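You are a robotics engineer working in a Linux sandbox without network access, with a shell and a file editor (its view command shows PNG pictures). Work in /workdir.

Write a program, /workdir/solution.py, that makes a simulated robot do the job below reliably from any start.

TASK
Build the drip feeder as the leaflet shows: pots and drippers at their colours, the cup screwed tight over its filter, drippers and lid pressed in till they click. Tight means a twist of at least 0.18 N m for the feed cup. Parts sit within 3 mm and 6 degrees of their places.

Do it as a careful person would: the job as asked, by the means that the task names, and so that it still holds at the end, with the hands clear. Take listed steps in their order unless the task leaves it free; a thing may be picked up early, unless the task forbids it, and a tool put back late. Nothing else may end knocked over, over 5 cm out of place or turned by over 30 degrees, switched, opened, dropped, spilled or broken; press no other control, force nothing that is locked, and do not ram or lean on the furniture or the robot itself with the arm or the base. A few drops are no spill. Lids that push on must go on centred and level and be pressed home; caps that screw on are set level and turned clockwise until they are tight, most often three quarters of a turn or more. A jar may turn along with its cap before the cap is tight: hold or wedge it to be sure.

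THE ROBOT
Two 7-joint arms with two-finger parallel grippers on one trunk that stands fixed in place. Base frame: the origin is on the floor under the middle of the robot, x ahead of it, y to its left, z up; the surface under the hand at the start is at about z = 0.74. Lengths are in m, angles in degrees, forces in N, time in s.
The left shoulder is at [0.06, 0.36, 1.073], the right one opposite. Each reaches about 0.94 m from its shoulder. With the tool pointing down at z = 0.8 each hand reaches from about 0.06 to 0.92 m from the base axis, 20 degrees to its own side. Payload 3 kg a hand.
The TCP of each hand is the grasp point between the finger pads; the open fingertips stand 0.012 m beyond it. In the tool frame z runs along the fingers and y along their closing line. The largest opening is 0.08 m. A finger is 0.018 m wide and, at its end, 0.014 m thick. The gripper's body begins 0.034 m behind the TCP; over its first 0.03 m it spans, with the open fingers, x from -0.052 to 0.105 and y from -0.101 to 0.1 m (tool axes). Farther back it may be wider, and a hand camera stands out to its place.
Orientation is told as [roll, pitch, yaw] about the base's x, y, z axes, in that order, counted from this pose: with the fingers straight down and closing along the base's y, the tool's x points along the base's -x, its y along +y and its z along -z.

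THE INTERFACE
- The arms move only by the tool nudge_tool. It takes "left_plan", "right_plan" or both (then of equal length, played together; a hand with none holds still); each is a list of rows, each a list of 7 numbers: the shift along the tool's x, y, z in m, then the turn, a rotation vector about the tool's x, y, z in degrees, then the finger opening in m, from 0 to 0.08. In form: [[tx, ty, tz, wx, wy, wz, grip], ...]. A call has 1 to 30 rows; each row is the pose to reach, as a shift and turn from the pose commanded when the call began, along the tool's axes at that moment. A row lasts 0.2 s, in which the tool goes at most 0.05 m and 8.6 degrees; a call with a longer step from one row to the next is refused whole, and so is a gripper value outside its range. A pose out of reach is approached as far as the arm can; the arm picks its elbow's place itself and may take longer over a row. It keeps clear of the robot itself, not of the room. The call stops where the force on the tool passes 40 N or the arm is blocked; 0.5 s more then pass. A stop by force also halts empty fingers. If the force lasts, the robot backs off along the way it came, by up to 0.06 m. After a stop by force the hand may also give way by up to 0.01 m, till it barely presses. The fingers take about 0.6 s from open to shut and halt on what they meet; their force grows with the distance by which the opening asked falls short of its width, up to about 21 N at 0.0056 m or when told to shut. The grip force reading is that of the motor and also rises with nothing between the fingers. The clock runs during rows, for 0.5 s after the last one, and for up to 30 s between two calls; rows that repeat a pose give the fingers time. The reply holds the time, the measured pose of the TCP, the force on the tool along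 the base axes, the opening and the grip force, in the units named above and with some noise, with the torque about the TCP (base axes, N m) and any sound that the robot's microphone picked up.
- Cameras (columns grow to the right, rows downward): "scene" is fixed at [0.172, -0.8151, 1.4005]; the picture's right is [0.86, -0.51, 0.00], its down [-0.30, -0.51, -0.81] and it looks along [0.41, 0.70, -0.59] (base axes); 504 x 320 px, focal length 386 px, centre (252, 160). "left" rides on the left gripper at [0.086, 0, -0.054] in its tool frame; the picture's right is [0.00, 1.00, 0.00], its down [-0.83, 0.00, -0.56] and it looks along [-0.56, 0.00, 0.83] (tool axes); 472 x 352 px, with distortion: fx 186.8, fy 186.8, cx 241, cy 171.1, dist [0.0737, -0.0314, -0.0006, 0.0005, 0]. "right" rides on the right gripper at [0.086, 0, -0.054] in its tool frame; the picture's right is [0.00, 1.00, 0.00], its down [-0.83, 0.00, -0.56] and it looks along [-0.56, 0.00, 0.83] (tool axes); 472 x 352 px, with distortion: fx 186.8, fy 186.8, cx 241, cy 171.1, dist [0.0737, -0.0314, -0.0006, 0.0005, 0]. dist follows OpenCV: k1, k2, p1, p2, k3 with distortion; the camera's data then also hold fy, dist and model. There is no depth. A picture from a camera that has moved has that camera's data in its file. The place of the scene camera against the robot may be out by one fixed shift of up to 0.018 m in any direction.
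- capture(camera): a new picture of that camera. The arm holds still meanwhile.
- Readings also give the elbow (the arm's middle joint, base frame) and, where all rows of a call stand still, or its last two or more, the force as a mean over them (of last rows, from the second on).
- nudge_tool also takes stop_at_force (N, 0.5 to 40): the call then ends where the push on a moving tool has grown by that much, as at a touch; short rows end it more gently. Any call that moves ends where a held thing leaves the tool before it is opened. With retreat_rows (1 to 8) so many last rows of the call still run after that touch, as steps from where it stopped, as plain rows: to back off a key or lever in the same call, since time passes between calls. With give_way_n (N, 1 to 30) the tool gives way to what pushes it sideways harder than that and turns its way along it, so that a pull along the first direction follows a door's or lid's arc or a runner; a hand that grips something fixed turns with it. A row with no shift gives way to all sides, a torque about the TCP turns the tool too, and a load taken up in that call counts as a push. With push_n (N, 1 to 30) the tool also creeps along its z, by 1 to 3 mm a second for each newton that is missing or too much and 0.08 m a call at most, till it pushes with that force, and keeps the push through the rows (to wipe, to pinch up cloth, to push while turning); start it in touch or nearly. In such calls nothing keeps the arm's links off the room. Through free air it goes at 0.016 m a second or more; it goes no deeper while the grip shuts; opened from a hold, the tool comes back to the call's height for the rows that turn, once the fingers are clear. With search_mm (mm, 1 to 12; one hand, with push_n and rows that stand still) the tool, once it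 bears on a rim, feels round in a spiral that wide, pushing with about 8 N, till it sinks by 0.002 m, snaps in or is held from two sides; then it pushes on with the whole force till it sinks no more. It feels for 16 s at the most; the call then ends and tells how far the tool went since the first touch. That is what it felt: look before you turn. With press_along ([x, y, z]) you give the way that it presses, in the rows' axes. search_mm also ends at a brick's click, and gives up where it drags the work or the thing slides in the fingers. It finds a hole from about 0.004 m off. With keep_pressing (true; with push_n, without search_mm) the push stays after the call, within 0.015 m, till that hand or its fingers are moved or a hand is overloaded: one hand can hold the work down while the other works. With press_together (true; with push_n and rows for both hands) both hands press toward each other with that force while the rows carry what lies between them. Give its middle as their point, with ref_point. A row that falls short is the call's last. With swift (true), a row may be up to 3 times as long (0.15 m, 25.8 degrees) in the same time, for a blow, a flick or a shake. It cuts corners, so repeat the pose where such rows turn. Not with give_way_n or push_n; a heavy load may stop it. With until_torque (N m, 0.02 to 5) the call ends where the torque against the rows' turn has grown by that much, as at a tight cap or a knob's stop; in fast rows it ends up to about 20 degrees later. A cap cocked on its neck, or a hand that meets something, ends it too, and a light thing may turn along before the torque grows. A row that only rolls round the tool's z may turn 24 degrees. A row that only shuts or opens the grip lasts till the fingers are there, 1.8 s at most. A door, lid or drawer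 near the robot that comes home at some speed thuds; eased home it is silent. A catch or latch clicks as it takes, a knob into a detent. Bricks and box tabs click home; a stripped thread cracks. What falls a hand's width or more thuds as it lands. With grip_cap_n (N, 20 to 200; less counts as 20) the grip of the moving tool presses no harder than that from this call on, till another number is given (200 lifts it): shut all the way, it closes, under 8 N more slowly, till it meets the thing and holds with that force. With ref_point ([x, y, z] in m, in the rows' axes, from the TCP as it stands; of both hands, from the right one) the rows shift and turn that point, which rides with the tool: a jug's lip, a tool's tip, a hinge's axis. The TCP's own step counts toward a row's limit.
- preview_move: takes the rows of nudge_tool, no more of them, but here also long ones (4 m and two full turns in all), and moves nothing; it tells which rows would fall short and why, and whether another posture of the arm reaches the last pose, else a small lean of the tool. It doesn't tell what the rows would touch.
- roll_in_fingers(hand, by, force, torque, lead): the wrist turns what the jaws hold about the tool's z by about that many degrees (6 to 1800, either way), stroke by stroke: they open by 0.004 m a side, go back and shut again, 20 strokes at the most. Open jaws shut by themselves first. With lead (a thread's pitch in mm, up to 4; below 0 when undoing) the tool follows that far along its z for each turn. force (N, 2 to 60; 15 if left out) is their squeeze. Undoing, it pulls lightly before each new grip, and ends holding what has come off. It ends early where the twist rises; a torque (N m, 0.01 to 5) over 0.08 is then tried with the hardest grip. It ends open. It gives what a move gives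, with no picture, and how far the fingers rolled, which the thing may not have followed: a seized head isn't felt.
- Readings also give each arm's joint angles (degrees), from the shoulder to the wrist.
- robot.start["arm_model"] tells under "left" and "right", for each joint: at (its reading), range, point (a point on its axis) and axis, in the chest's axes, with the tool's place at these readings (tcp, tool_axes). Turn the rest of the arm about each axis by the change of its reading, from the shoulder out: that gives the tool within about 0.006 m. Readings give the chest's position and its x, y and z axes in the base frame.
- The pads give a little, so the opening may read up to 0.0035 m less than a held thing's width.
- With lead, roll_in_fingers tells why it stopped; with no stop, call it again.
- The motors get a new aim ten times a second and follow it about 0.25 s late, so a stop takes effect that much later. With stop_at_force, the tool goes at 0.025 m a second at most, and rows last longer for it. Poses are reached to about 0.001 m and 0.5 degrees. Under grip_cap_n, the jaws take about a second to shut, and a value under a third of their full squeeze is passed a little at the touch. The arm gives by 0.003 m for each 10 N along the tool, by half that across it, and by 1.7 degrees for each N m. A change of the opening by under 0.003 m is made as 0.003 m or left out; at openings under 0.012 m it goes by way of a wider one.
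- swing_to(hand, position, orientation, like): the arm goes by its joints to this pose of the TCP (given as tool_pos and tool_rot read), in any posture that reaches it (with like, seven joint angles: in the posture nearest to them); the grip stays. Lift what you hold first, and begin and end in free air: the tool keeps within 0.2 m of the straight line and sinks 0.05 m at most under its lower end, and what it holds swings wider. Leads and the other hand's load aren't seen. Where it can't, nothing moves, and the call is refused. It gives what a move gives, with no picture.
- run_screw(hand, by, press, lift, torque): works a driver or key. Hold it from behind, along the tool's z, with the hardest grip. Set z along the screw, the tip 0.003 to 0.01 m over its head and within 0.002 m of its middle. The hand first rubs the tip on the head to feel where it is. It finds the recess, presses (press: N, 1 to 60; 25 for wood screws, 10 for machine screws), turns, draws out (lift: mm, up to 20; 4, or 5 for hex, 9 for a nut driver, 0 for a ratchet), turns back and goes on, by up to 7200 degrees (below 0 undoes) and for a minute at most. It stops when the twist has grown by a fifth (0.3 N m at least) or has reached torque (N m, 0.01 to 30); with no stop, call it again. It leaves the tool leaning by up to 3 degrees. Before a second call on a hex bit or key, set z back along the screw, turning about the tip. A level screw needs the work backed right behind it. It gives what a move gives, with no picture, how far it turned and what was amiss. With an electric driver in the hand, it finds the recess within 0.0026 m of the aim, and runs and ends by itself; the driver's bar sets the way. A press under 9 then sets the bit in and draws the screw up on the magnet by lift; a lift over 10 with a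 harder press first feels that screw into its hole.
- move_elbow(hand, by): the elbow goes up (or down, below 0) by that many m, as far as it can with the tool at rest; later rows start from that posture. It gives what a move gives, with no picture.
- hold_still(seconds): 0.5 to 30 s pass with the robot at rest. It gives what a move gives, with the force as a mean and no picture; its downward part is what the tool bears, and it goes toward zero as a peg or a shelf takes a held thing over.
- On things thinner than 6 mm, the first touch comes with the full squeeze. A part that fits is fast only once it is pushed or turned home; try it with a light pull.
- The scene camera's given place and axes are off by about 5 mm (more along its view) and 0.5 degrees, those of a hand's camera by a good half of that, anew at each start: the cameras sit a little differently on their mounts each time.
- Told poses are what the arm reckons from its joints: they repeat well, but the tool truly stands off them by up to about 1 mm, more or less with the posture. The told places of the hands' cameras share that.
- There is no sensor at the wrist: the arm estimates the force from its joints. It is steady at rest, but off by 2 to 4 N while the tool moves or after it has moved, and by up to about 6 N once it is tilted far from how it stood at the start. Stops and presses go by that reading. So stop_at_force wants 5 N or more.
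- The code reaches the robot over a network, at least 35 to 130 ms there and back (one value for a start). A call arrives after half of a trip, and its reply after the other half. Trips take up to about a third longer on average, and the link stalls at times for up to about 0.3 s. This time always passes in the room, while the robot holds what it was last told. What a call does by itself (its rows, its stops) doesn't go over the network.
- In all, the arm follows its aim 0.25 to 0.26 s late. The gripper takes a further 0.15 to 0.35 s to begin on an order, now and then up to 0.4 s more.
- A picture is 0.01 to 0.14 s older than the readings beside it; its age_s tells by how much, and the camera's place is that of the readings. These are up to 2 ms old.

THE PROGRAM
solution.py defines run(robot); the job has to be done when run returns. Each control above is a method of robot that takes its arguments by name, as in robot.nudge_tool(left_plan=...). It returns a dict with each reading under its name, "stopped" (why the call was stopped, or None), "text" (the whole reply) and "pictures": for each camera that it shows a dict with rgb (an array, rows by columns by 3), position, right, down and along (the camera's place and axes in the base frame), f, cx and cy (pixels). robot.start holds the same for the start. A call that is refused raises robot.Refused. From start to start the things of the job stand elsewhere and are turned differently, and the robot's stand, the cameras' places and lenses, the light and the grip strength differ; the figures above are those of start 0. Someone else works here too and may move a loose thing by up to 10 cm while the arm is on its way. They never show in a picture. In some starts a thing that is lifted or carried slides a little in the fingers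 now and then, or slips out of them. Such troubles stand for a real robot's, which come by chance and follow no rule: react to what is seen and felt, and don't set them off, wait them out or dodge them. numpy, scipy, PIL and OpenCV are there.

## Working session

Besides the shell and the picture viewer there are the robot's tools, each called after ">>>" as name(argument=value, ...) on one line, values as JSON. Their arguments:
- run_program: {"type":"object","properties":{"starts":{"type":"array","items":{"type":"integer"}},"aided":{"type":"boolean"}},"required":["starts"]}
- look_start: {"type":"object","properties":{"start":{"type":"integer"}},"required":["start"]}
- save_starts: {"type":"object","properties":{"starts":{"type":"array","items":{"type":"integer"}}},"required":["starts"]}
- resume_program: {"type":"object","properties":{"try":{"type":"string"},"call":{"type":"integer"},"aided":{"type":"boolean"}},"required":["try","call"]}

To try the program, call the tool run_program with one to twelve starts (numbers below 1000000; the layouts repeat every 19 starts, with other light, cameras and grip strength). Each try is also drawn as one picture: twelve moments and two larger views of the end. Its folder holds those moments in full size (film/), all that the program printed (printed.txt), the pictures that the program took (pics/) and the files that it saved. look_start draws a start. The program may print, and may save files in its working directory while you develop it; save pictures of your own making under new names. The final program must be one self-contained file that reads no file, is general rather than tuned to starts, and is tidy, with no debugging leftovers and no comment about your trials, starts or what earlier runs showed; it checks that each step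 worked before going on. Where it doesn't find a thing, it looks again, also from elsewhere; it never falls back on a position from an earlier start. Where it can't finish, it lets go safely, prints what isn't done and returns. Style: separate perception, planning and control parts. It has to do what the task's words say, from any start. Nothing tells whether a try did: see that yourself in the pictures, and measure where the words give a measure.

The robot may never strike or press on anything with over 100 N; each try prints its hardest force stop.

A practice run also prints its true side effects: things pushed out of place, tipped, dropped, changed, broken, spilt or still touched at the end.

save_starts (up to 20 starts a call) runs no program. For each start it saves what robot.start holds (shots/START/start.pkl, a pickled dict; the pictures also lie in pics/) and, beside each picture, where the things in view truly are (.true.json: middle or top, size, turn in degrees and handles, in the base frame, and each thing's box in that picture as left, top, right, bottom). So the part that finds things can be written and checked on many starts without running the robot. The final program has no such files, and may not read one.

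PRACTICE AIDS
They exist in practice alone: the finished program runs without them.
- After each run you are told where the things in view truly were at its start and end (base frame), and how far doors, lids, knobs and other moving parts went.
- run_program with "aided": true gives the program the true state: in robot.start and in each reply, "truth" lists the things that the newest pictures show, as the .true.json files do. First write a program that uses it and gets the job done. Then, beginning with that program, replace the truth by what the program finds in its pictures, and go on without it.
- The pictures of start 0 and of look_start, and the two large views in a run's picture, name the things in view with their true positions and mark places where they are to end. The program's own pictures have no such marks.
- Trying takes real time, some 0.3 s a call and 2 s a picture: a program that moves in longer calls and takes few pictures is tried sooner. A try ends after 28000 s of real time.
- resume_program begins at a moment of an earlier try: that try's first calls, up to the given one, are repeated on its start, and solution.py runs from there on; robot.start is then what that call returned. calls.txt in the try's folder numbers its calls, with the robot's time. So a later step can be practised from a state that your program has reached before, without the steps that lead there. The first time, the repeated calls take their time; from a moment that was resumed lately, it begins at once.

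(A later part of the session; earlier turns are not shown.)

```bash
cd /workdir; ls; ls dev dev/parts; wc -l dev/parts/*
```

```text
dev
pics
runs
shots
solution.py
start0
view
dev:
_lib.py
ba.py
base.py
c1.py
c2.py
cal005.pkl
colours.pkl
data.py
dump.py
e1.py
e2.py
e3.py
e4.py
e5.py
e6.py
e7.py
e8.py
exp.py
found.pkl
kin.py
m2.py
m3.py
meas.py
model8.py
mont.py
ov.py
parts
s1.py
sf.py
t1.py
t2.py
t3.out
t3.py
t4.py
t5.py
t6.py

dev/parts:
p0_head.py
p1_geometry.py
p2_models.py
p3_view.py
p4_fit.py
p4_search.py
p5_arm.py
p7_control.py
   21 dev/parts/p0_head.py
  173 dev/parts/p1_geometry.py
  147 dev/parts/p2_models.py
  102 dev/parts/p3_view.py
  142 dev/parts/p4_fit.py
  139 dev/parts/p4_search.py
  100 dev/parts/p5_arm.py
   70 dev/parts/p7_control.py
  894 total
```

```bash
cd /workdir; cat dev/parts/p0_head.py dev/parts/p1_geometry.py dev/parts/p2_models.py
```

```text
"""Builds the drip feeder with two arms and their hand cameras.

Sections: geometry, models of the things, perception, planning, control, and the job itself.
Lengths are in metres and angles in degrees unless a name says otherwise; poses are 4 x 4 matrices.
"""
import itertools
from dataclasses import dataclass, replace
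from functools import lru_cache

import cv2
import numpy as np
from scipy.spatial.transform import Rotation

HANDS = ("left", "right")
UP = np.array([0.0, 0.0, 1.0])


class Trouble(Exception):
    """A step did not work out; the message tells what was seen or felt."""


# ======================================================================================
# Geometry
# ======================================================================================

def shift(x=0.0, y=0.0, z=0.0):
    pose = np.eye(4)
    pose[:3, 3] = x, y, z
    return pose


def turn(x=0.0, y=0.0, z=0.0):
    """The pose of a turn, given as a rotation vector."""
    pose = np.eye(4)
    pose[:3, :3] = Rotation.from_rotvec([x, y, z], degrees=True).as_matrix()
    return pose


def inverse(pose):
    return np.linalg.inv(pose)


def carry(pose, points):
    """Points moved by a pose, or by each of a stack of poses."""
    points = np.asarray(points, float)
    if pose.ndim == 2:
        return points @ pose[:3, :3].T + pose[:3, 3]
    return points @ pose[:, :3, :3].transpose(0, 2, 1) + pose[:, None, :3, 3]


def raised(pose, height):
    return shift(z=height) @ pose


def unit(vectors):
    return vectors / np.maximum(np.linalg.norm(vectors, axis=-1, keepdims=True), 1e-12)


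def angle_between(a, b):
    return float(np.degrees(np.arccos(np.clip(unit(a) @ unit(b), -1.0, 1.0))))


def rotation_vector(pose):
    return Rotation.from_matrix(pose[:3, :3]).as_rotvec(degrees=True)


def heading(pose):
    return float(np.degrees(np.arctan2(pose[1, 0], pose[0, 0])))


def spaced(first, last, step):
    return np.linspace(first, last, max(2, int(np.ceil(abs(last - first) / step)) + 1))


def excess_distance(excess):
    """Signed distance from how far a point exceeds each bound of a solid."""
    return np.linalg.norm(np.maximum(excess, 0.0), axis=-1) + np.minimum(excess.max(axis=-1), 0.0)


class Cone:
    """A cut cone along the z axis of its frame."""

    def __init__(self, bottom, top, radii, paint, frame=None):
        self.frame = (np.eye(4) if frame is None else frame) @ shift(z=bottom)
        self.length, self.paint = top - bottom, paint
        self.radii = np.broadcast_to(radii, 2).astype(float)
        self.slope = (self.radii[1] - self.radii[0]) / self.length

    def radius(self, z):
        return self.radii[0] + self.slope * np.clip(z, 0.0, self.length)

    def distance(self, points):
        z, half = points[..., 2], self.length / 2
        radial = np.hypot(points[..., 0], points[..., 1]) - self.radius(z)
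        return excess_distance(np.stack([radial, np.abs(z - half) - half], axis=-1))

    def entry(self, eye, rays):
        """How far along each ray the solid is met."""
        rise = np.where(np.abs(rays[:, 2]) < 1e-9, 1e-9, rays[:, 2])
        ends = np.array([[-eye[2]], [self.length - eye[2]]]) / rise
        near, far = ends.min(axis=0), ends.max(axis=0)
        reach = self.radii[0] + self.slope * eye[2]
        a = rays[:, 0] ** 2 + rays[:, 1] ** 2 - (self.slope * rise) ** 2
        b = rays[:, :2] @ eye[:2] - self.slope * rise * reach
        c = eye[:2] @ eye[:2] - reach ** 2
        with np.errstate(invalid="ignore", divide="ignore"):
            side = (-b - np.sqrt(b * b - a * c)) / a
        depth = np.where((side >= near) & (side <= far), side, np.inf)
        depth = np.where((a * near + 2 * b) * near + c <= 0, near, depth)
        return np.where(depth > 0, depth, np.inf)

    def ring(self, z, step):
        count = max(12, int(2 * np.pi * self.radius(z) / step))
        angles = np.arange(count) * 2 * np.pi / count
        cos, sin = np.cos(angles), np.sin(angles)
        return np.c_[self.radius(z) * cos, self.radius(z) * sin, np.full(count, z)], np.c_[-sin, cos, 0 * cos]

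    def skin(self, step):
        return np.vstack([self.ring(z, step)[0] for z in spaced(0.0, self.length, step)])

    def outline(self, eye, step):
        """Points, with their tangents, of all lines that may bound the solid as seen from the eye."""
        lines = [self.ring(z, step) for z in ((0.0, self.length) if self.length > 0.001 else (self.length,))]
        ratio = (self.radii[0] + self.slope * eye[2]) / max(np.hypot(eye[0], eye[1]), 1e-9)
        count = int(self.length / step + 0.5)
        if abs(ratio) < 1 and count:
            z = (np.arange(count) + 0.5) * self.length / count
            for angle in np.arctan2(eye[1], eye[0]) + np.arccos(ratio) * np.array([-1, 1]):
                out = np.array([np.cos(angle), np.sin(angle), 0.0])
                lines.append((np.outer(self.radius(z), out) + np.outer(z, UP),
                              np.tile(unit(UP + self.slope * out), (count, 1))))
        return np.vstack([p for p, _ in lines]), np.vstack([t for _, t in lines])


class Box:
    """A box between two bounds on each axis of its frame."""

    def __init__(self, x, y, z, paint, frame=None):
        bounds = np.sort([x, y, z], axis=1)
        self.frame = (np.eye(4) if frame is None else frame) @ shift(*bounds.mean(axis=1))
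        self.half, self.paint = np.diff(bounds, axis=1)[:, 0] / 2, paint

    def distance(self, points):
        return excess_distance(np.abs(points) - self.half)

    def entry(self, eye, rays):
        rays = np.where(np.abs(rays) < 1e-9, 1e-9, rays)
        one, other = (-self.half - eye) / rays, (self.half - eye) / rays
        near, far = np.minimum(one, other).max(axis=1), np.maximum(one, other).min(axis=1)
        return np.where((near <= far) & (near > 0), near, np.inf)

    def skin(self, step):
        grid = np.array(list(itertools.product(*(spaced(-h, h, step) for h in self.half))))
        return grid[(np.abs(grid) > self.half - 1e-9).any(axis=1)]

    def outline(self, eye, step):
        points, tangents = [], []
        for axis, one, other in itertools.product(range(3), (-1, 1), (-1, 1)):
            count = int(2 * self.half[axis] / step)
            corner = np.roll([0, one, other], axis) * self.half
            if count and (self.half[2] > 0.0005 or corner[2] > 0):
                tangent = np.eye(3)[axis]
                points.append(corner + np.outer((np.arange(count) - (count - 1) / 2) * step, tangent))
                tangents.append(np.tile(tangent, (count, 1)))
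        return np.vstack(points or [np.zeros((0, 3))]), np.vstack(tangents or [np.zeros((0, 3))])


class Shape:
    """A rigid set of solids. Marks are only seen; solids also take up room."""

    def __init__(self, solids, marks=()):
        self.solids, self.seen = list(solids), [*solids, *marks]
        self.backs = [inverse(solid.frame) for solid in self.seen]
        self.skin = np.vstack([carry(solid.frame, solid.skin(0.008)) for solid in self.solids])
        self.low, self.high = self.skin.min(axis=0), self.skin.max(axis=0)
        self.middle = (self.low + self.high) / 2
        self.reach = float(np.linalg.norm(self.skin - self.middle, axis=1).max())

    def distance(self, points):
        return np.min([solid.distance(carry(back, points)) for solid, back in zip(self.solids, self.backs)], axis=0)

    def cast(self, pose, eye, rays):
        """Depth and number of the first solid along each unit ray; inf and -1 for a miss."""
        depth, first = np.full(len(rays), np.inf), np.full(len(rays), -1)
        eye, rays = carry(inverse(pose), eye), rays @ pose[:3, :3]
        near = np.flatnonzero(np.linalg.norm(np.cross(rays, self.middle - eye), axis=1) < self.reach + 0.002)
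        if len(near):
            depths = np.array([solid.entry(carry(back, eye), rays[near] @ back[:3, :3].T)
                               for solid, back in zip(self.seen, self.backs)])
            depth[near] = depths.min(axis=0)
            first[near] = np.where(np.isfinite(depth[near]), depths.argmin(axis=0), -1)
        return depth, first


# ======================================================================================
# Models of the things and of the hand
# ======================================================================================
# A paint names the colour that a solid shows; None stands for a part whose look is unclear.

COLOURS = ("red", "green", "yellow")
TABLE_Z, BOARD_THICKNESS, STAND_THICKNESS = 0.74, 0.009, 0.024
SLOTS = (0.085, 0.0, -0.085)        # sockets, labels and dripper ports, along the stand and the rail
POSTS = (0.14, -0.14)
SOCKET_X, LABEL_X, PORT_X = -0.016, -0.049, 0.06
SOCKET_DEPTH, RAIL_HEIGHT, PIPE_Z = 0.016, 0.080, 0.019
DRIPPER_SEAT, FILTER_SEAT, CUP_SEAT, LID_SEAT = -0.007, 0.014, 0.022, 0.082


def disc(z, radius, paint, frame=None):
    return Cone(z, z + 0.0002, radius, paint, frame)


def mouth(z, outer, inner):
    """The flat rim of a tube and the opening within it."""
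    return [disc(z, outer, "bright"), disc(z + 0.0001, inner, "hollow")]


def pot_shape(colour):
    return Shape([Cone(0.0, 0.014, (0.0193, 0.0195), colour), Cone(0.014, 0.042, (0.0195, 0.0252), colour),
                  Cone(0.042, 0.0507, 0.0268, colour), Cone(0.0507, 0.076, (0.006, 0.015), None)],
                 [disc(0.0507, 0.024, None), Cone(0.062, 0.078, (0.018, 0.022), None)])


def dripper_shape(colour):
    return Shape([Cone(0.0, 0.0075, (0.0007, 0.0049), "black"), Cone(0.0075, 0.0343, 0.0049, "black"),
                  Cone(0.0343, 0.0475, 0.0105, colour)])


def filter_shape():
    return Shape([Cone(0.0, 0.0215, 0.0116, "grey"), Cone(0.0215, 0.029, 0.017, "grey")], mouth(0.029, 0.017, 0.0086))


def cup_shape():
    return Shape([Cone(0.0, 0.028, 0.0219, "grey"), Cone(0.028, 0.036, (0.0219, 0.0291), "grey"),
                  Cone(0.036, 0.0895, 0.0291, "grey")], mouth(0.0895, 0.0291, 0.0258))


def lid_shape():
    return Shape([Cone(0.0, 0.0095, 0.024, "orange"), Cone(0.0095, 0.0115, 0.0287, "orange"),
                  Cone(0.0115, 0.028, 0.009, "orange")])


def rail_shape():
    """The origin lies under the middle port; y runs along the pipe and x toward the cup's port."""
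    solids = [Cone(-0.14, 0.14, 0.0074, "blue", shift(z=PIPE_Z) @ turn(x=90)),
              Cone(0.0, PORT_X, 0.0074, "blue", shift(z=PIPE_Z) @ turn(y=90)),
              Cone(0.0085, 0.034, 0.017, "blue", shift(x=PORT_X))]
    solids += [Cone(0.0, 0.0265, 0.0105, "blue", shift(y=y)) for y in POSTS]
    solids += [Cone(0.0093, 0.0266, 0.0111, "blue", shift(y=y)) for y in SLOTS]
    marks = [Cone(0.0195, 0.0245, 0.0114, None, shift(y=y)) for y in SLOTS]
    marks += [disc(0.0266, 0.0048, "hollow", shift(y=y)) for y in SLOTS] + [disc(0.034, 0.012, "hollow", shift(x=PORT_X))]
    return Shape(solids, marks)


def stand_shape(labels=("label",) * 3):
    """The origin lies on the top face, midway between the end posts; x points away from the labels."""
    solids = [Box((-0.060, 0.077), (-0.16, 0.16), (-0.021, 0.0), "mahogany"),
              Cone(0.0, RAIL_HEIGHT, 0.007, None, shift(x=PORT_X))]
    for y in POSTS:
        solids += [Cone(0.0, RAIL_HEIGHT, 0.007, None, shift(y=y)),
                   Cone(RAIL_HEIGHT, RAIL_HEIGHT + 0.012, 0.0045, None, shift(y=y))]
    marks = [Box((-0.0077, 0.0077), (-0.0251, 0.0251), (0.0, 0.0002), paint, shift(LABEL_X, y))
             for y, paint in zip(SLOTS, labels)]
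    marks += [disc(0.0, 0.0205, "hollow", shift(SOCKET_X, y)) for y in SLOTS]
    return Shape(solids, marks)


def board_shape():
    """The origin lies in the middle of the top face; the studs are the drippers' holders."""
    holders = [Cone(0.0, 0.024, 0.013, "brown", shift(x, y)) for x, y in ((-0.02, 0.22), (-0.02, -0.22), (-0.1, -0.3))]
    return Shape([Box((-0.15, 0.15), (-0.36, 0.36), (-BOARD_THICKNESS, 0.0), "tan"), *holders])


def leaflet_shape():
    """The origin lies in the middle of the lower front edge."""
    return Shape([Box((0.0, 0.03), (-0.21, 0.21), (0.0, 0.282), "print", turn(y=20))])


@lru_cache(maxsize=None)
def finger_shape(opening):
    solids, marks = [], []
    for frame in (shift(y=opening / 2), turn(z=180) @ shift(y=opening / 2)):
        solids += [Box((-0.0095, 0.0095), (0.001, 0.009), (-0.0056, 0.0084), "black", frame),
                   Box((-0.0095, 0.0095), (0.009, 0.014), (-0.0056, 0.0084), "metal", frame),
                   Box((-0.009, 0.009), (-0.003, 0.003), (-0.026, 0.0), "metal", frame @ shift(0, 0.0115, -0.005) @ turn(x=28)),
                   Box((-0.0105, 0.0105), (0.012, 0.027), (-0.036, -0.025), None, frame)]
        marks += [Box((-0.009, 0.009), (-0.001, 0.001), (-0.005, 0.008), None, frame)]
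    return Shape(solids, marks)


def balls(x, y, z, radius):
    """Balls, as rows of x, y, z and radius, that fill a box."""
    axes = [spaced(low + radius, high - radius, 1.1 * radius) if high - low > 2.2 * radius else [(low + high) / 2]
            for low, high in (x, y, z)]
    return np.array([(*centre, radius) for centre in itertools.product(*axes)])


def hand_balls(opening):
    """The room that a hand takes up, in its tool frame."""
    section = [(0.0, 0.012), (0.007, 0.012), (0.014, 0.012), (0.0, 0.004), (0.014, 0.004), (0.0, -0.005),
               (0.014, -0.005), (0.019, -0.013), (0.024, -0.021), (0.027, -0.028)]
    fingers = [(x, side * (opening / 2 + y), z, 0.0) for y, z in section for x in (-0.009, 0.0, 0.009) for side in (-1, 1)]
    return np.vstack([fingers, PALM_BALLS])


PALM_BALLS = np.vstack([
    balls((-0.024, 0.024), (-0.104, 0.104), (-0.058, -0.033), 0.012),
    balls((-0.034, 0.034), (-0.106, 0.106), (-0.115, -0.045), 0.034),
    balls((-0.056, -0.025), (-0.019, 0.019), (-0.085, -0.041), 0.010),
    balls((0.070, 0.112), (-0.020, 0.020), (-0.090, -0.043), 0.013),
    balls((0.030, 0.090), (-0.015, 0.015), (-0.105, -0.075), 0.015),
    balls((-0.050, 0.050), (-0.050, 0.050), (-0.290, -0.090), 0.050),
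    balls((0.015, 0.085), (-0.070, 0.070), (-0.170, -0.110), 0.030)])


@dataclass(eq=False)
class Thing:
    name: str
    shape: Shape
    paint: str = None           # the paint that it is sought by
    pose: np.ndarray = None     # None while its place is not known
    rests: tuple = (0,)         # tilts at which it lies still on a level surface
    round: bool = False         # whether a turn about its own z leaves it the same

    @property
    def middle(self):
        return carry(self.pose, self.shape.middle)

    @property
    def axis(self):
        return self.pose[:3, 2]

    @property
    def heights(self):
        z = carry(self.pose, self.shape.skin)[:, 2]
        return z.min(), z.max()

    def at(self, pose):
        return replace(self, pose=pose)
```

```bash
cd /workdir; cat dev/parts/p3_view.py dev/parts/p4_fit.py dev/parts/p4_search.py
```

```text
# ======================================================================================
# Perception
# ======================================================================================

BOARD_RGB = np.float32([135, 103, 63])      # pictures are balanced so that the board shows this colour


def ramp(values, zero, one):
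    return np.clip((values - zero) / (one - zero), 0.0, 1.0)


# How much a pixel looks like each paint, from its hue (-40 to 320), saturation (to 1) and value (to 255).
PAINTS = {
    "red": lambda h, s, v: ramp(h, 16.5, 12) * ramp(h, -30, -15) * ramp(s, 0.4, 0.55),
    "green": lambda h, s, v: ramp(h - 0.45 * np.minimum(v, 90), 44, 60) * ramp(h, 185, 165) * ramp(s, 0.2, 0.35),
    "yellow": lambda h, s, v: ramp(h + 50 * s, 67, 75) * ramp(h, 28.5, 31.5) * ramp(h, 54, 49) * ramp(s, 0.45, 0.6),
    "orange": lambda h, s, v: ramp(h, 9, 13) * ramp(h, 30, 26) * ramp(s, 0.73, 0.81) * ramp(v, 55, 95),
    "blue": lambda h, s, v: ramp(h, 150, 185) * ramp(h, 290, 250) * ramp(s, 0.05, 0.3),
    "grey": lambda h, s, v: ramp(s, 0.5, 0.22) * ramp(v, 25, 50),
    "print": lambda h, s, v: ramp(s, 0.45, 0.3) * ramp(v, 70, 110),
    "black": lambda h, s, v: ramp(v + 45 * s, 100, 60),
    "mahogany": lambda h, s, v: ramp(h, 27.5, 23.5) * ramp(h, 11, 15),
    "tan": lambda h, s, v: ramp(h, 29, 32) * ramp(h, 42, 37) * ramp(s, 0.38, 0.45) * ramp(s, 0.68, 0.6),
    "brown": lambda h, s, v: ramp(h, 32.5, 29.5) * ramp(h, 16, 21),
    "hollow": lambda h, s, v: 2 * np.log(255 / np.maximum(v, 10)),
    "bright": lambda h, s, v: 2 * np.log(np.maximum(v, 10)),
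    "label": lambda h, s, v: np.max([PAINTS[colour](h, s, v) for colour in COLOURS], axis=0),
}
SHADES = ("hollow", "bright")     # these tell only by contrast with what borders on them


def camera_pose(picture):
    pose = shift(*picture["position"])
    axes = np.array([picture["right"], picture["down"], picture["along"]]).T
    pose[:3, :3] = Rotation.from_matrix(axes).as_matrix()
    return pose


class Camera:
    """A hand camera: its told mount, and the error of that mount once it has been measured."""

    def __init__(self, picture, tool):
        self.mount, self.error = inverse(tool) @ camera_pose(picture), np.eye(4)
        self.focal = np.array([picture["f"], picture.get("fy", picture["f"])])
        self.centre = np.array([picture["cx"], picture["cy"]])
        self.size = np.array(picture["rgb"].shape[1::-1])
        lens = np.array([[self.focal[0], 0, self.centre[0]], [0, self.focal[1], self.centre[1]], [0, 0, 1]])
        self.warp = cv2.initUndistortRectifyMap(lens, np.array(picture.get("dist", np.zeros(5))), None, lens,
                                                tuple(self.size), cv2.CV_32FC2)[0]
        self.usable = ((self.warp > 6) & (self.warp < self.size - (7, 32))).all(axis=2)     # the palm fills the last rows
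        self.balance = np.ones(3, np.float32)


class View:
    """One picture of a hand camera, freed of distortion."""

    def __init__(self, camera, picture, opening):
        self.camera, self.told = camera, camera_pose(picture)
        self.tool = self.told @ inverse(camera.mount)
        self.fingers = Thing("fingers", finger_shape(opening), pose=self.tool)
        self.rgb = cv2.remap(picture["rgb"].astype(np.float32), camera.warp, None, cv2.INTER_CUBIC,
                             borderMode=cv2.BORDER_REPLICATE)
        self.maps = {}

    def paint(self, name):
        key = name, self.camera.balance.tobytes()
        if key not in self.maps:
            smooth = np.maximum(cv2.GaussianBlur(self.rgb, (0, 0), 0.7) * self.camera.balance, 1.0)
            hue, saturation, value = cv2.split(cv2.cvtColor(smooth, cv2.COLOR_RGB2HSV))
            self.maps[key] = PAINTS[name]((hue + 40) % 360 - 40, saturation, value).astype(np.float32)
        return self.maps[key]

    @property
    def pose(self):
        return self.told @ self.camera.error

    @property
    def eye(self):
        return self.pose[:3, 3]

    def project(self, points):
        local = carry(inverse(self.pose), points)
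        return local[..., :2] / np.maximum(local[..., 2:], 1e-3) * self.camera.focal + self.camera.centre

    def rays(self, pixels):
        flat = (pixels - self.camera.centre) / self.camera.focal
        return unit(np.c_[flat, np.ones(len(flat))]) @ self.pose[:3, :3].T

    def frames(self, pixels):
        index = np.clip(pixels, 0, self.camera.size - 1).astype(int)
        return self.camera.usable[index[..., 1], index[..., 0]]

    def on_level(self, pixels, z):
        rays = self.rays(pixels)
        return self.eye + rays * (z - self.eye[2]) / np.minimum(rays[:, 2:], -1e-3)


def sample(image, pixels):
    """Values of an image at a two-dimensional array of pixel places; zero outside."""
    return cv2.remap(image, np.clip(pixels, -9, 9999).astype(np.float32), None, cv2.INTER_LINEAR)


class Edges:
    """The visible outline of a thing in one view, and where the picture shows it."""

    def __init__(self, thing, view, others, reach):
        self.thing, self.view = thing, view
        self.step = max(0.0012, 3.5 * np.linalg.norm(thing.middle - view.eye) / view.camera.focal[0])
        points, normals, self.owners = self.predict(others, reach)
        self.points, self.normals = carry(inverse(thing.pose), points), normals
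        paints = np.array([solid.paint for solid in thing.shape.seen], object)[self.owners]
        self.offsets, self.trust = np.zeros(len(points)), np.zeros(len(points))
        pixels = view.project(points)
        for paint in set(paints):
            chosen = paints == paint
            self.offsets[chosen], self.trust[chosen] = self.measure(pixels[chosen], normals[chosen], paint, reach)
        self.found = pixels + self.offsets[:, None] * normals

    def predict(self, others, reach):
        """Points where a solid borders on another paint, with outward normals in the picture."""
        thing, view, solids = self.thing, self.view, self.thing.shape.seen
        lines = []
        for number, solid in enumerate(solids):
            if solid.paint in PAINTS:
                frame = thing.pose @ solid.frame
                points, tangents = solid.outline(carry(inverse(frame), view.eye), self.step)
                lines.append((carry(frame, points), tangents @ frame[:3, :3].T, np.full(len(points), number)))
        points, tangents, owners = map(np.concatenate, zip(*lines))
        pixels = view.project(points)
        normals = unit(view.project(points + 1e-4 * tangents) - pixels)[:, ::-1] * (1, -1)
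        keep = view.frames(pixels)
        points, pixels, normals, owners = points[keep], pixels[keep], normals[keep], owners[keep]

        paints = np.array([solid.paint for solid in solids] + ["nothing"], object)
        rays = view.rays(np.vstack([pixels + 0.8 * normals, pixels - 0.8 * normals]))
        depths, first = (found.reshape(2, -1) for found in thing.shape.cast(thing.pose, view.eye, rays))
        outer, index = (first[0] == owners).astype(int), np.arange(len(points))
        distances, beyond = np.linalg.norm(points - view.eye, axis=1), paints[first[outer, index]]
        keep = (first[1 - outer, index] == owners) & (beyond != paints[owners]) & np.not_equal(beyond, None)
        keep &= depths[outer, index] > distances - 0.003
        keep &= first[outer, index] < np.maximum(owners, len(thing.shape.solids))     # a mark owns its border
        normals = (normals * (1 - 2 * outer)[:, None])[keep]
        points, pixels, distances, owners = points[keep], pixels[keep], distances[keep], owners[keep]

        rays = view.rays(np.vstack([pixels + (reach + 1) * normals, pixels - (reach + 1) * normals]))
        keep = np.ones(len(points), bool)
        for other in others if thing is view.fingers else (*others, view.fingers):
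            keep &= other.shape.cast(other.pose, view.eye, rays)[0].reshape(2, -1).min(axis=0) > distances - 0.006
        return points[keep], normals[keep], owners[keep]

    def measure(self, pixels, normals, paint, reach):
        """Along each normal, the steepest change of colour at which the paint ends."""
        steps = np.arange(-2 * reach - 4, 2 * reach + 5) / 2
        lines = pixels[:, None] + steps[:, None] * normals[:, None]
        sideways = (normals[:, ::-1] * (1, -1))[:, None]
        colours = sum(sample(self.view.rgb, lines + k * sideways) for k in (-1.2, 0.0, 1.2)) / 3
        painted = sample(self.view.paint(paint), lines)
        ending = (painted[:, :-8] + painted[:, 1:-7] - painted[:, 7:-1] - painted[:, 8:]) / 2
        slope = np.linalg.norm(colours[:, 5:-1] + colours[:, 4:-2] - colours[:, 2:-4] - colours[:, 1:-5], axis=2) / 2
        before, here, after = slope[:, :-2], slope[:, 1:-1], slope[:, 2:]
        trust = (here >= before) * (here > after) * ramp(ending, 0.08, 0.4) * ramp(here, 3, 10)
        best = np.argmax(trust * np.sqrt(here) * np.exp(-0.5 * (steps[4:-4] / reach) ** 2), axis=1)
        before, here, after, trust = (a[np.arange(len(best)), best] for a in (before, here, after, trust))
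        between = np.clip((after - before) / np.maximum(2 * (2 * here - before - after), 1e-6), -0.5, 0.5)
        return steps[4:-4][best] + between / 2, trust

    def misses(self):
        return ((self.view.project(carry(self.thing.pose, self.points)) - self.found) * self.normals).sum(axis=1)

    def support(self):
        return self.trust / (1 + (self.misses() / 1.1) ** 4)


@dataclass
class Fit:
    pose: np.ndarray
    seen: float         # length of outline that the pictures bear out
    expected: float     # length of outline that they should show
    doubt: float = 0.0  # how unlikely such a pose is, as a share of the outline

    @property
    def share(self):
        return self.seen / max(self.expected, 1e-6)

    @property
    def merit(self):
        return self.seen - (0.4 + self.doubt) * self.expected


def adjust(apply, spreads, sights, reaches):
    """Least squares over the edges of (thing, view, others) sights; apply(x) sets the unknowns, each 0 +- its spread."""
    x, edges = np.zeros(len(spreads)), []

    def misses(values):
        apply(values * spreads)
        return np.concatenate([edge.misses() for edge in edges])

    for reach in reaches:
        apply(x * spreads)
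        edges = [Edges(thing, view, others, reach) for thing, view, others in sights]
        # The errors along one outline go together, so a long one counts for little more than a short one.
        weights = np.concatenate([edge.trust / (0.1 + edge.trust.sum() / 300) for edge in edges])
        miss = misses(x)
        jacobian = np.stack([(misses(x + 0.01 * axis) - miss) / 0.01 for axis in np.eye(len(x))], axis=1)
        for width in reach * np.array([0.8, 0.4, 0.25]):
            weighted = jacobian.T * weights / (1 + (miss / width) ** 2)
            x = x - np.linalg.solve(weighted @ jacobian + np.eye(len(x)), weighted @ miss + x)
            miss = misses(x)
    return edges


def moved_by(values):
    return shift(*values[:3]) @ turn(*values[3:6])


def fit_pose(thing, views, others, spreads, reaches=(6, 3, 2), frame=None):
    """Fits a thing near its pose. The spreads are shifts and turns in a frame, by default the base axes at its middle."""
    trial = thing.at(thing.pose)
    frame = shift(*thing.middle) if frame is None else frame
    local = inverse(frame) @ thing.pose

    def apply(values):
        trial.pose = frame @ moved_by(values) @ local

    edges = adjust(apply, np.array(spreads, float), [(trial, view, others) for view in views], reaches)
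    return Fit(trial.pose, sum(edge.support().sum() * edge.step for edge in edges),
               sum(len(edge.trust) * edge.step for edge in edges))


def calibrate(views, stand, others):
    """Measures the error of a camera's mount from its finger pads and from several views of the stand."""
    camera, trial = views[0].camera, stand.at(stand.pose)

    def apply(values):
        camera.error = moved_by(values)
        trial.pose = stand.pose @ moved_by(values[6:])

    spreads = np.array([0.004] * 3 + [0.4] * 3 + [0.01, 0.01, 0.0007, 0.1, 0.1, 2.0])
    sights = [(view.fingers, view, ()) for view in views] + [(trial, view, others) for view in views]
    edges = adjust(apply, spreads, sights, (14, 9, 5, 3, 2, 2))
    pads = np.concatenate([edge.support() for edge in edges[:len(views)]])
    return trial.pose, pads.mean(), edges


LEVELS = TABLE_Z + np.cumsum([0.0, BOARD_THICKNESS, STAND_THICKNESS])
WORK_AREA = (0.25, 1.15), (-0.85, 0.85)


def level_under(point, things):
    """The height of the table, the board or the stand under a point."""
    slabs = [(thing.pose, thing.shape.solids[0]) for thing in things if thing.name in ("board", "stand")]
    return max([TABLE_Z] + [pose[2, 3] for pose, slab in slabs
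                            if (np.abs(carry(inverse(pose @ slab.frame), point)[:2]) < slab.half[:2]).all()])


def resting(thing, point, level, tilt, bearing):
    """The pose with the middle over a point, the axis tilted toward a bearing and the lowest point on a level."""
    pose = shift(point[0], point[1]) @ turn(z=bearing) @ turn(y=tilt) @ shift(*-thing.shape.middle)
    return raised(pose, level - thing.at(pose).heights[0])


def level_grid(xs, ys, z):
    return np.stack([*np.meshgrid(xs, ys), np.full((len(ys), len(xs)), z)], axis=-1)


def clear_sight(view, points, thing, others):
    """Whether each point is in the picture with nothing known in front of it, nor anything of the thing's look behind."""
    alike = {None, "print", thing.paint}
    clear, distances = view.frames(view.project(points)), np.linalg.norm(points - view.eye, axis=1)
    rays = (points - view.eye) / distances[:, None]
    for other in (*others, view.fingers):
        depth, first = other.shape.cast(other.pose, view.eye, rays)
        clear &= ~np.array([(other.paint if solid.paint in SHADES else solid.paint) in alike
                            for solid in other.shape.seen] + [False])[first]
        clear &= depth > distances - min(2 * thing.shape.reach, 0.08)
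    return clear


def candidates(thing, views, others):
    """Places over the table where the views agree on a patch of the thing's paint, the likeliest first."""
    cell, size = 0.005, thing.shape.high - thing.shape.low
    grid = level_grid(*(np.arange(low, high, cell) for low, high in WORK_AREA), LEVELS[1] + min(size.min(), 0.05) / 2)
    votes, voters = np.zeros(grid.shape[:2], np.float32), 0.15
    for view in views:
        pixels, steep = view.project(grid), -unit(grid - view.eye)[..., 2]
        weight = view.frames(pixels) * ramp(steep, 0.45, 0.9)
        painted = sample(view.paint(thing.paint), pixels) * weight
        some = painted > 0.05
        painted[some] *= clear_sight(view, grid[some], thing, others)
        votes, voters = votes + painted, voters + weight
    blur = np.sqrt(size[0] * size[1]) / 3 / cell
    votes = (votes / voters).astype(np.float32)
    patches = cv2.GaussianBlur(votes, (0, 0), blur) - 0.8 * cv2.GaussianBlur(votes, (0, 0), 2.5 * blur)
    peaks = (patches >= cv2.dilate(patches, np.ones((7, 7)))) & (patches > max(0.02, 0.2 * patches.max()))
    return grid[peaks][np.argsort(-patches[peaks])][:6]


def best_views(thing, point, views, others, count=3):
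    """The views that show the most around a point, from near and from above."""
    around = point + 0.6 * thing.shape.reach * level_grid(*[np.linspace(-1, 1, 5)] * 2, 0.0).reshape(-1, 3)
    worth = np.array([clear_sight(view, around, thing, others).mean() ** 2 * (view.eye - point)[2]
                      / np.linalg.norm(view.eye - point) ** 2 for view in views])
    return [views[k] for k in np.argsort(-worth)[:count] if worth[k] > 0.12 * worth.max()]


def guesses(thing, point, views, others):
    """Poses near a point whose silhouettes match the paints in the views, with their scores, the best first."""
    shape, level = thing.shape, level_under(point, others)
    cell = shape.reach / (11 if thing.round else 30)
    half, slack = int(1.6 * shape.reach / cell), 9 if thing.round else 12
    steps = np.arange(-half - slack, half + slack + 1) * cell
    grid = level_grid(point[0] + steps, point[1] + steps, point[2])
    inner = grid[slack:-slack, slack:-slack]
    paints = np.array([thing.paint if solid.paint in SHADES else solid.paint for solid in shape.seen] + [None], object)
    sights = []
    for view in views:
        clear = clear_sight(view, grid.reshape(-1, 3), thing, others).reshape(grid.shape[:2])
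        weight = (clear * unit(view.eye - point)[2]).astype(np.float32)
        maps = {paint: (sample(view.paint(paint), view.project(grid)) - 0.3) * weight
                for paint in set(paints) & set(PAINTS)}
        sights.append((view.eye, unit(inner.reshape(-1, 3) - view.eye), maps))

    tilts = {*thing.rests, 30, 55, 100} if thing.round and len(thing.rests) > 2 else thing.rests
    found = []
    for tilt in tilts:
        count = max(1, round(20 * np.sin(np.radians(tilt)))) if thing.round else 60
        for bearing in np.arange(count) * 360 / count:
            pose, score = resting(thing, point, level, tilt, bearing), 0.0
            for eye, rays, maps in sights:
                first = shape.cast(pose, eye, rays)[1].reshape(inner.shape[:2])
                body = (first >= 0).astype(np.float32)
                rim = cv2.dilate(body, np.ones((5, 5))) - body
                for paint, painted in maps.items():
                    template = (paints == paint)[first] - 0.4 * rim * (paint == thing.paint)
                    score = score + cv2.matchTemplate(painted, template.astype(np.float32), cv2.TM_CCORR)
            row, column = np.unravel_index(score.argmax(), score.shape)
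            moved = shift((column - slack) * cell, (row - slack) * cell) @ pose
            found.append((score.max() * (1.0 if tilt in thing.rests else 0.9), moved))
    return sorted(found, key=lambda guess: -guess[0])


def lying_still(thing):
    """The nearest pose in which a thing rests on a level, or None if it is far from any."""
    tilt = angle_between(thing.axis, UP)
    rest = min(thing.rests, key=lambda angle: abs(angle - tilt))
    level = LEVELS[np.abs(LEVELS - thing.heights[0]).argmin()]
    if abs(rest - tilt) > 12 or abs(level - thing.heights[0]) > 0.006:
        return None
    pointer = thing.axis if thing.round else thing.pose[:3, 0] * np.cos(np.radians(rest))
    return resting(thing, thing.middle, level, rest, np.degrees(np.arctan2(pointer[1], pointer[0])))


def settle(thing, views, others, reaches=(6, 3, 2)):
    """Fits a loose thing, freely and as lying still; the free fit must be the clearly better one, and not afloat."""
    lean = 12.0 if thing.round else 2.0
    free = fit_pose(thing, views, others, [0.008, 0.008, 0.003, lean, lean, 12.0], reaches)
    skin = carry(free.pose, thing.shape.skin)
    afloat = abs(gaps(others, skin[None], np.zeros(len(skin)), 0.01).min()) > 0.004
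    fits = [replace(free, doubt=0.25 if afloat else 0.1)]
    for start in lying_still(thing), lying_still(thing.at(free.pose)):
        if start is not None:
            fits.append(fit_pose(thing.at(start), views, others, [0.008, 0.008, 0.0005, 0.1, 0.1, 12.0], reaches))
    return max(fits, key=lambda fit: fit.share - fit.doubt)


def search(thing, views, others):
    """The best fit of a thing anywhere in the views, or None."""
    fits = []
    for point in candidates(thing, views, others):
        chosen, tried = best_views(thing, point, views, others), []
        found = guesses(thing, point, chosen, others) if chosen else []
        for score, pose in found:
            pointer = pose[:3, 2] if thing.round else pose[:3, 0] + pose[:3, 2]
            if len(tried) < 5 and score > 0.6 * found[0][0] > 0 and all(angle_between(pointer, p) > 25 for p in tried):
                tried.append(pointer)
                fit = settle(thing.at(pose), chosen, others, (8, 4, 2))
                if fit.expected > 1.5 * thing.shape.reach and fit.share > 0.5:
                    fits.append(fit)
        if any(fit.share > 0.8 for fit in fits):
            break
    return max(fits, key=lambda fit: fit.merit, default=None)
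```

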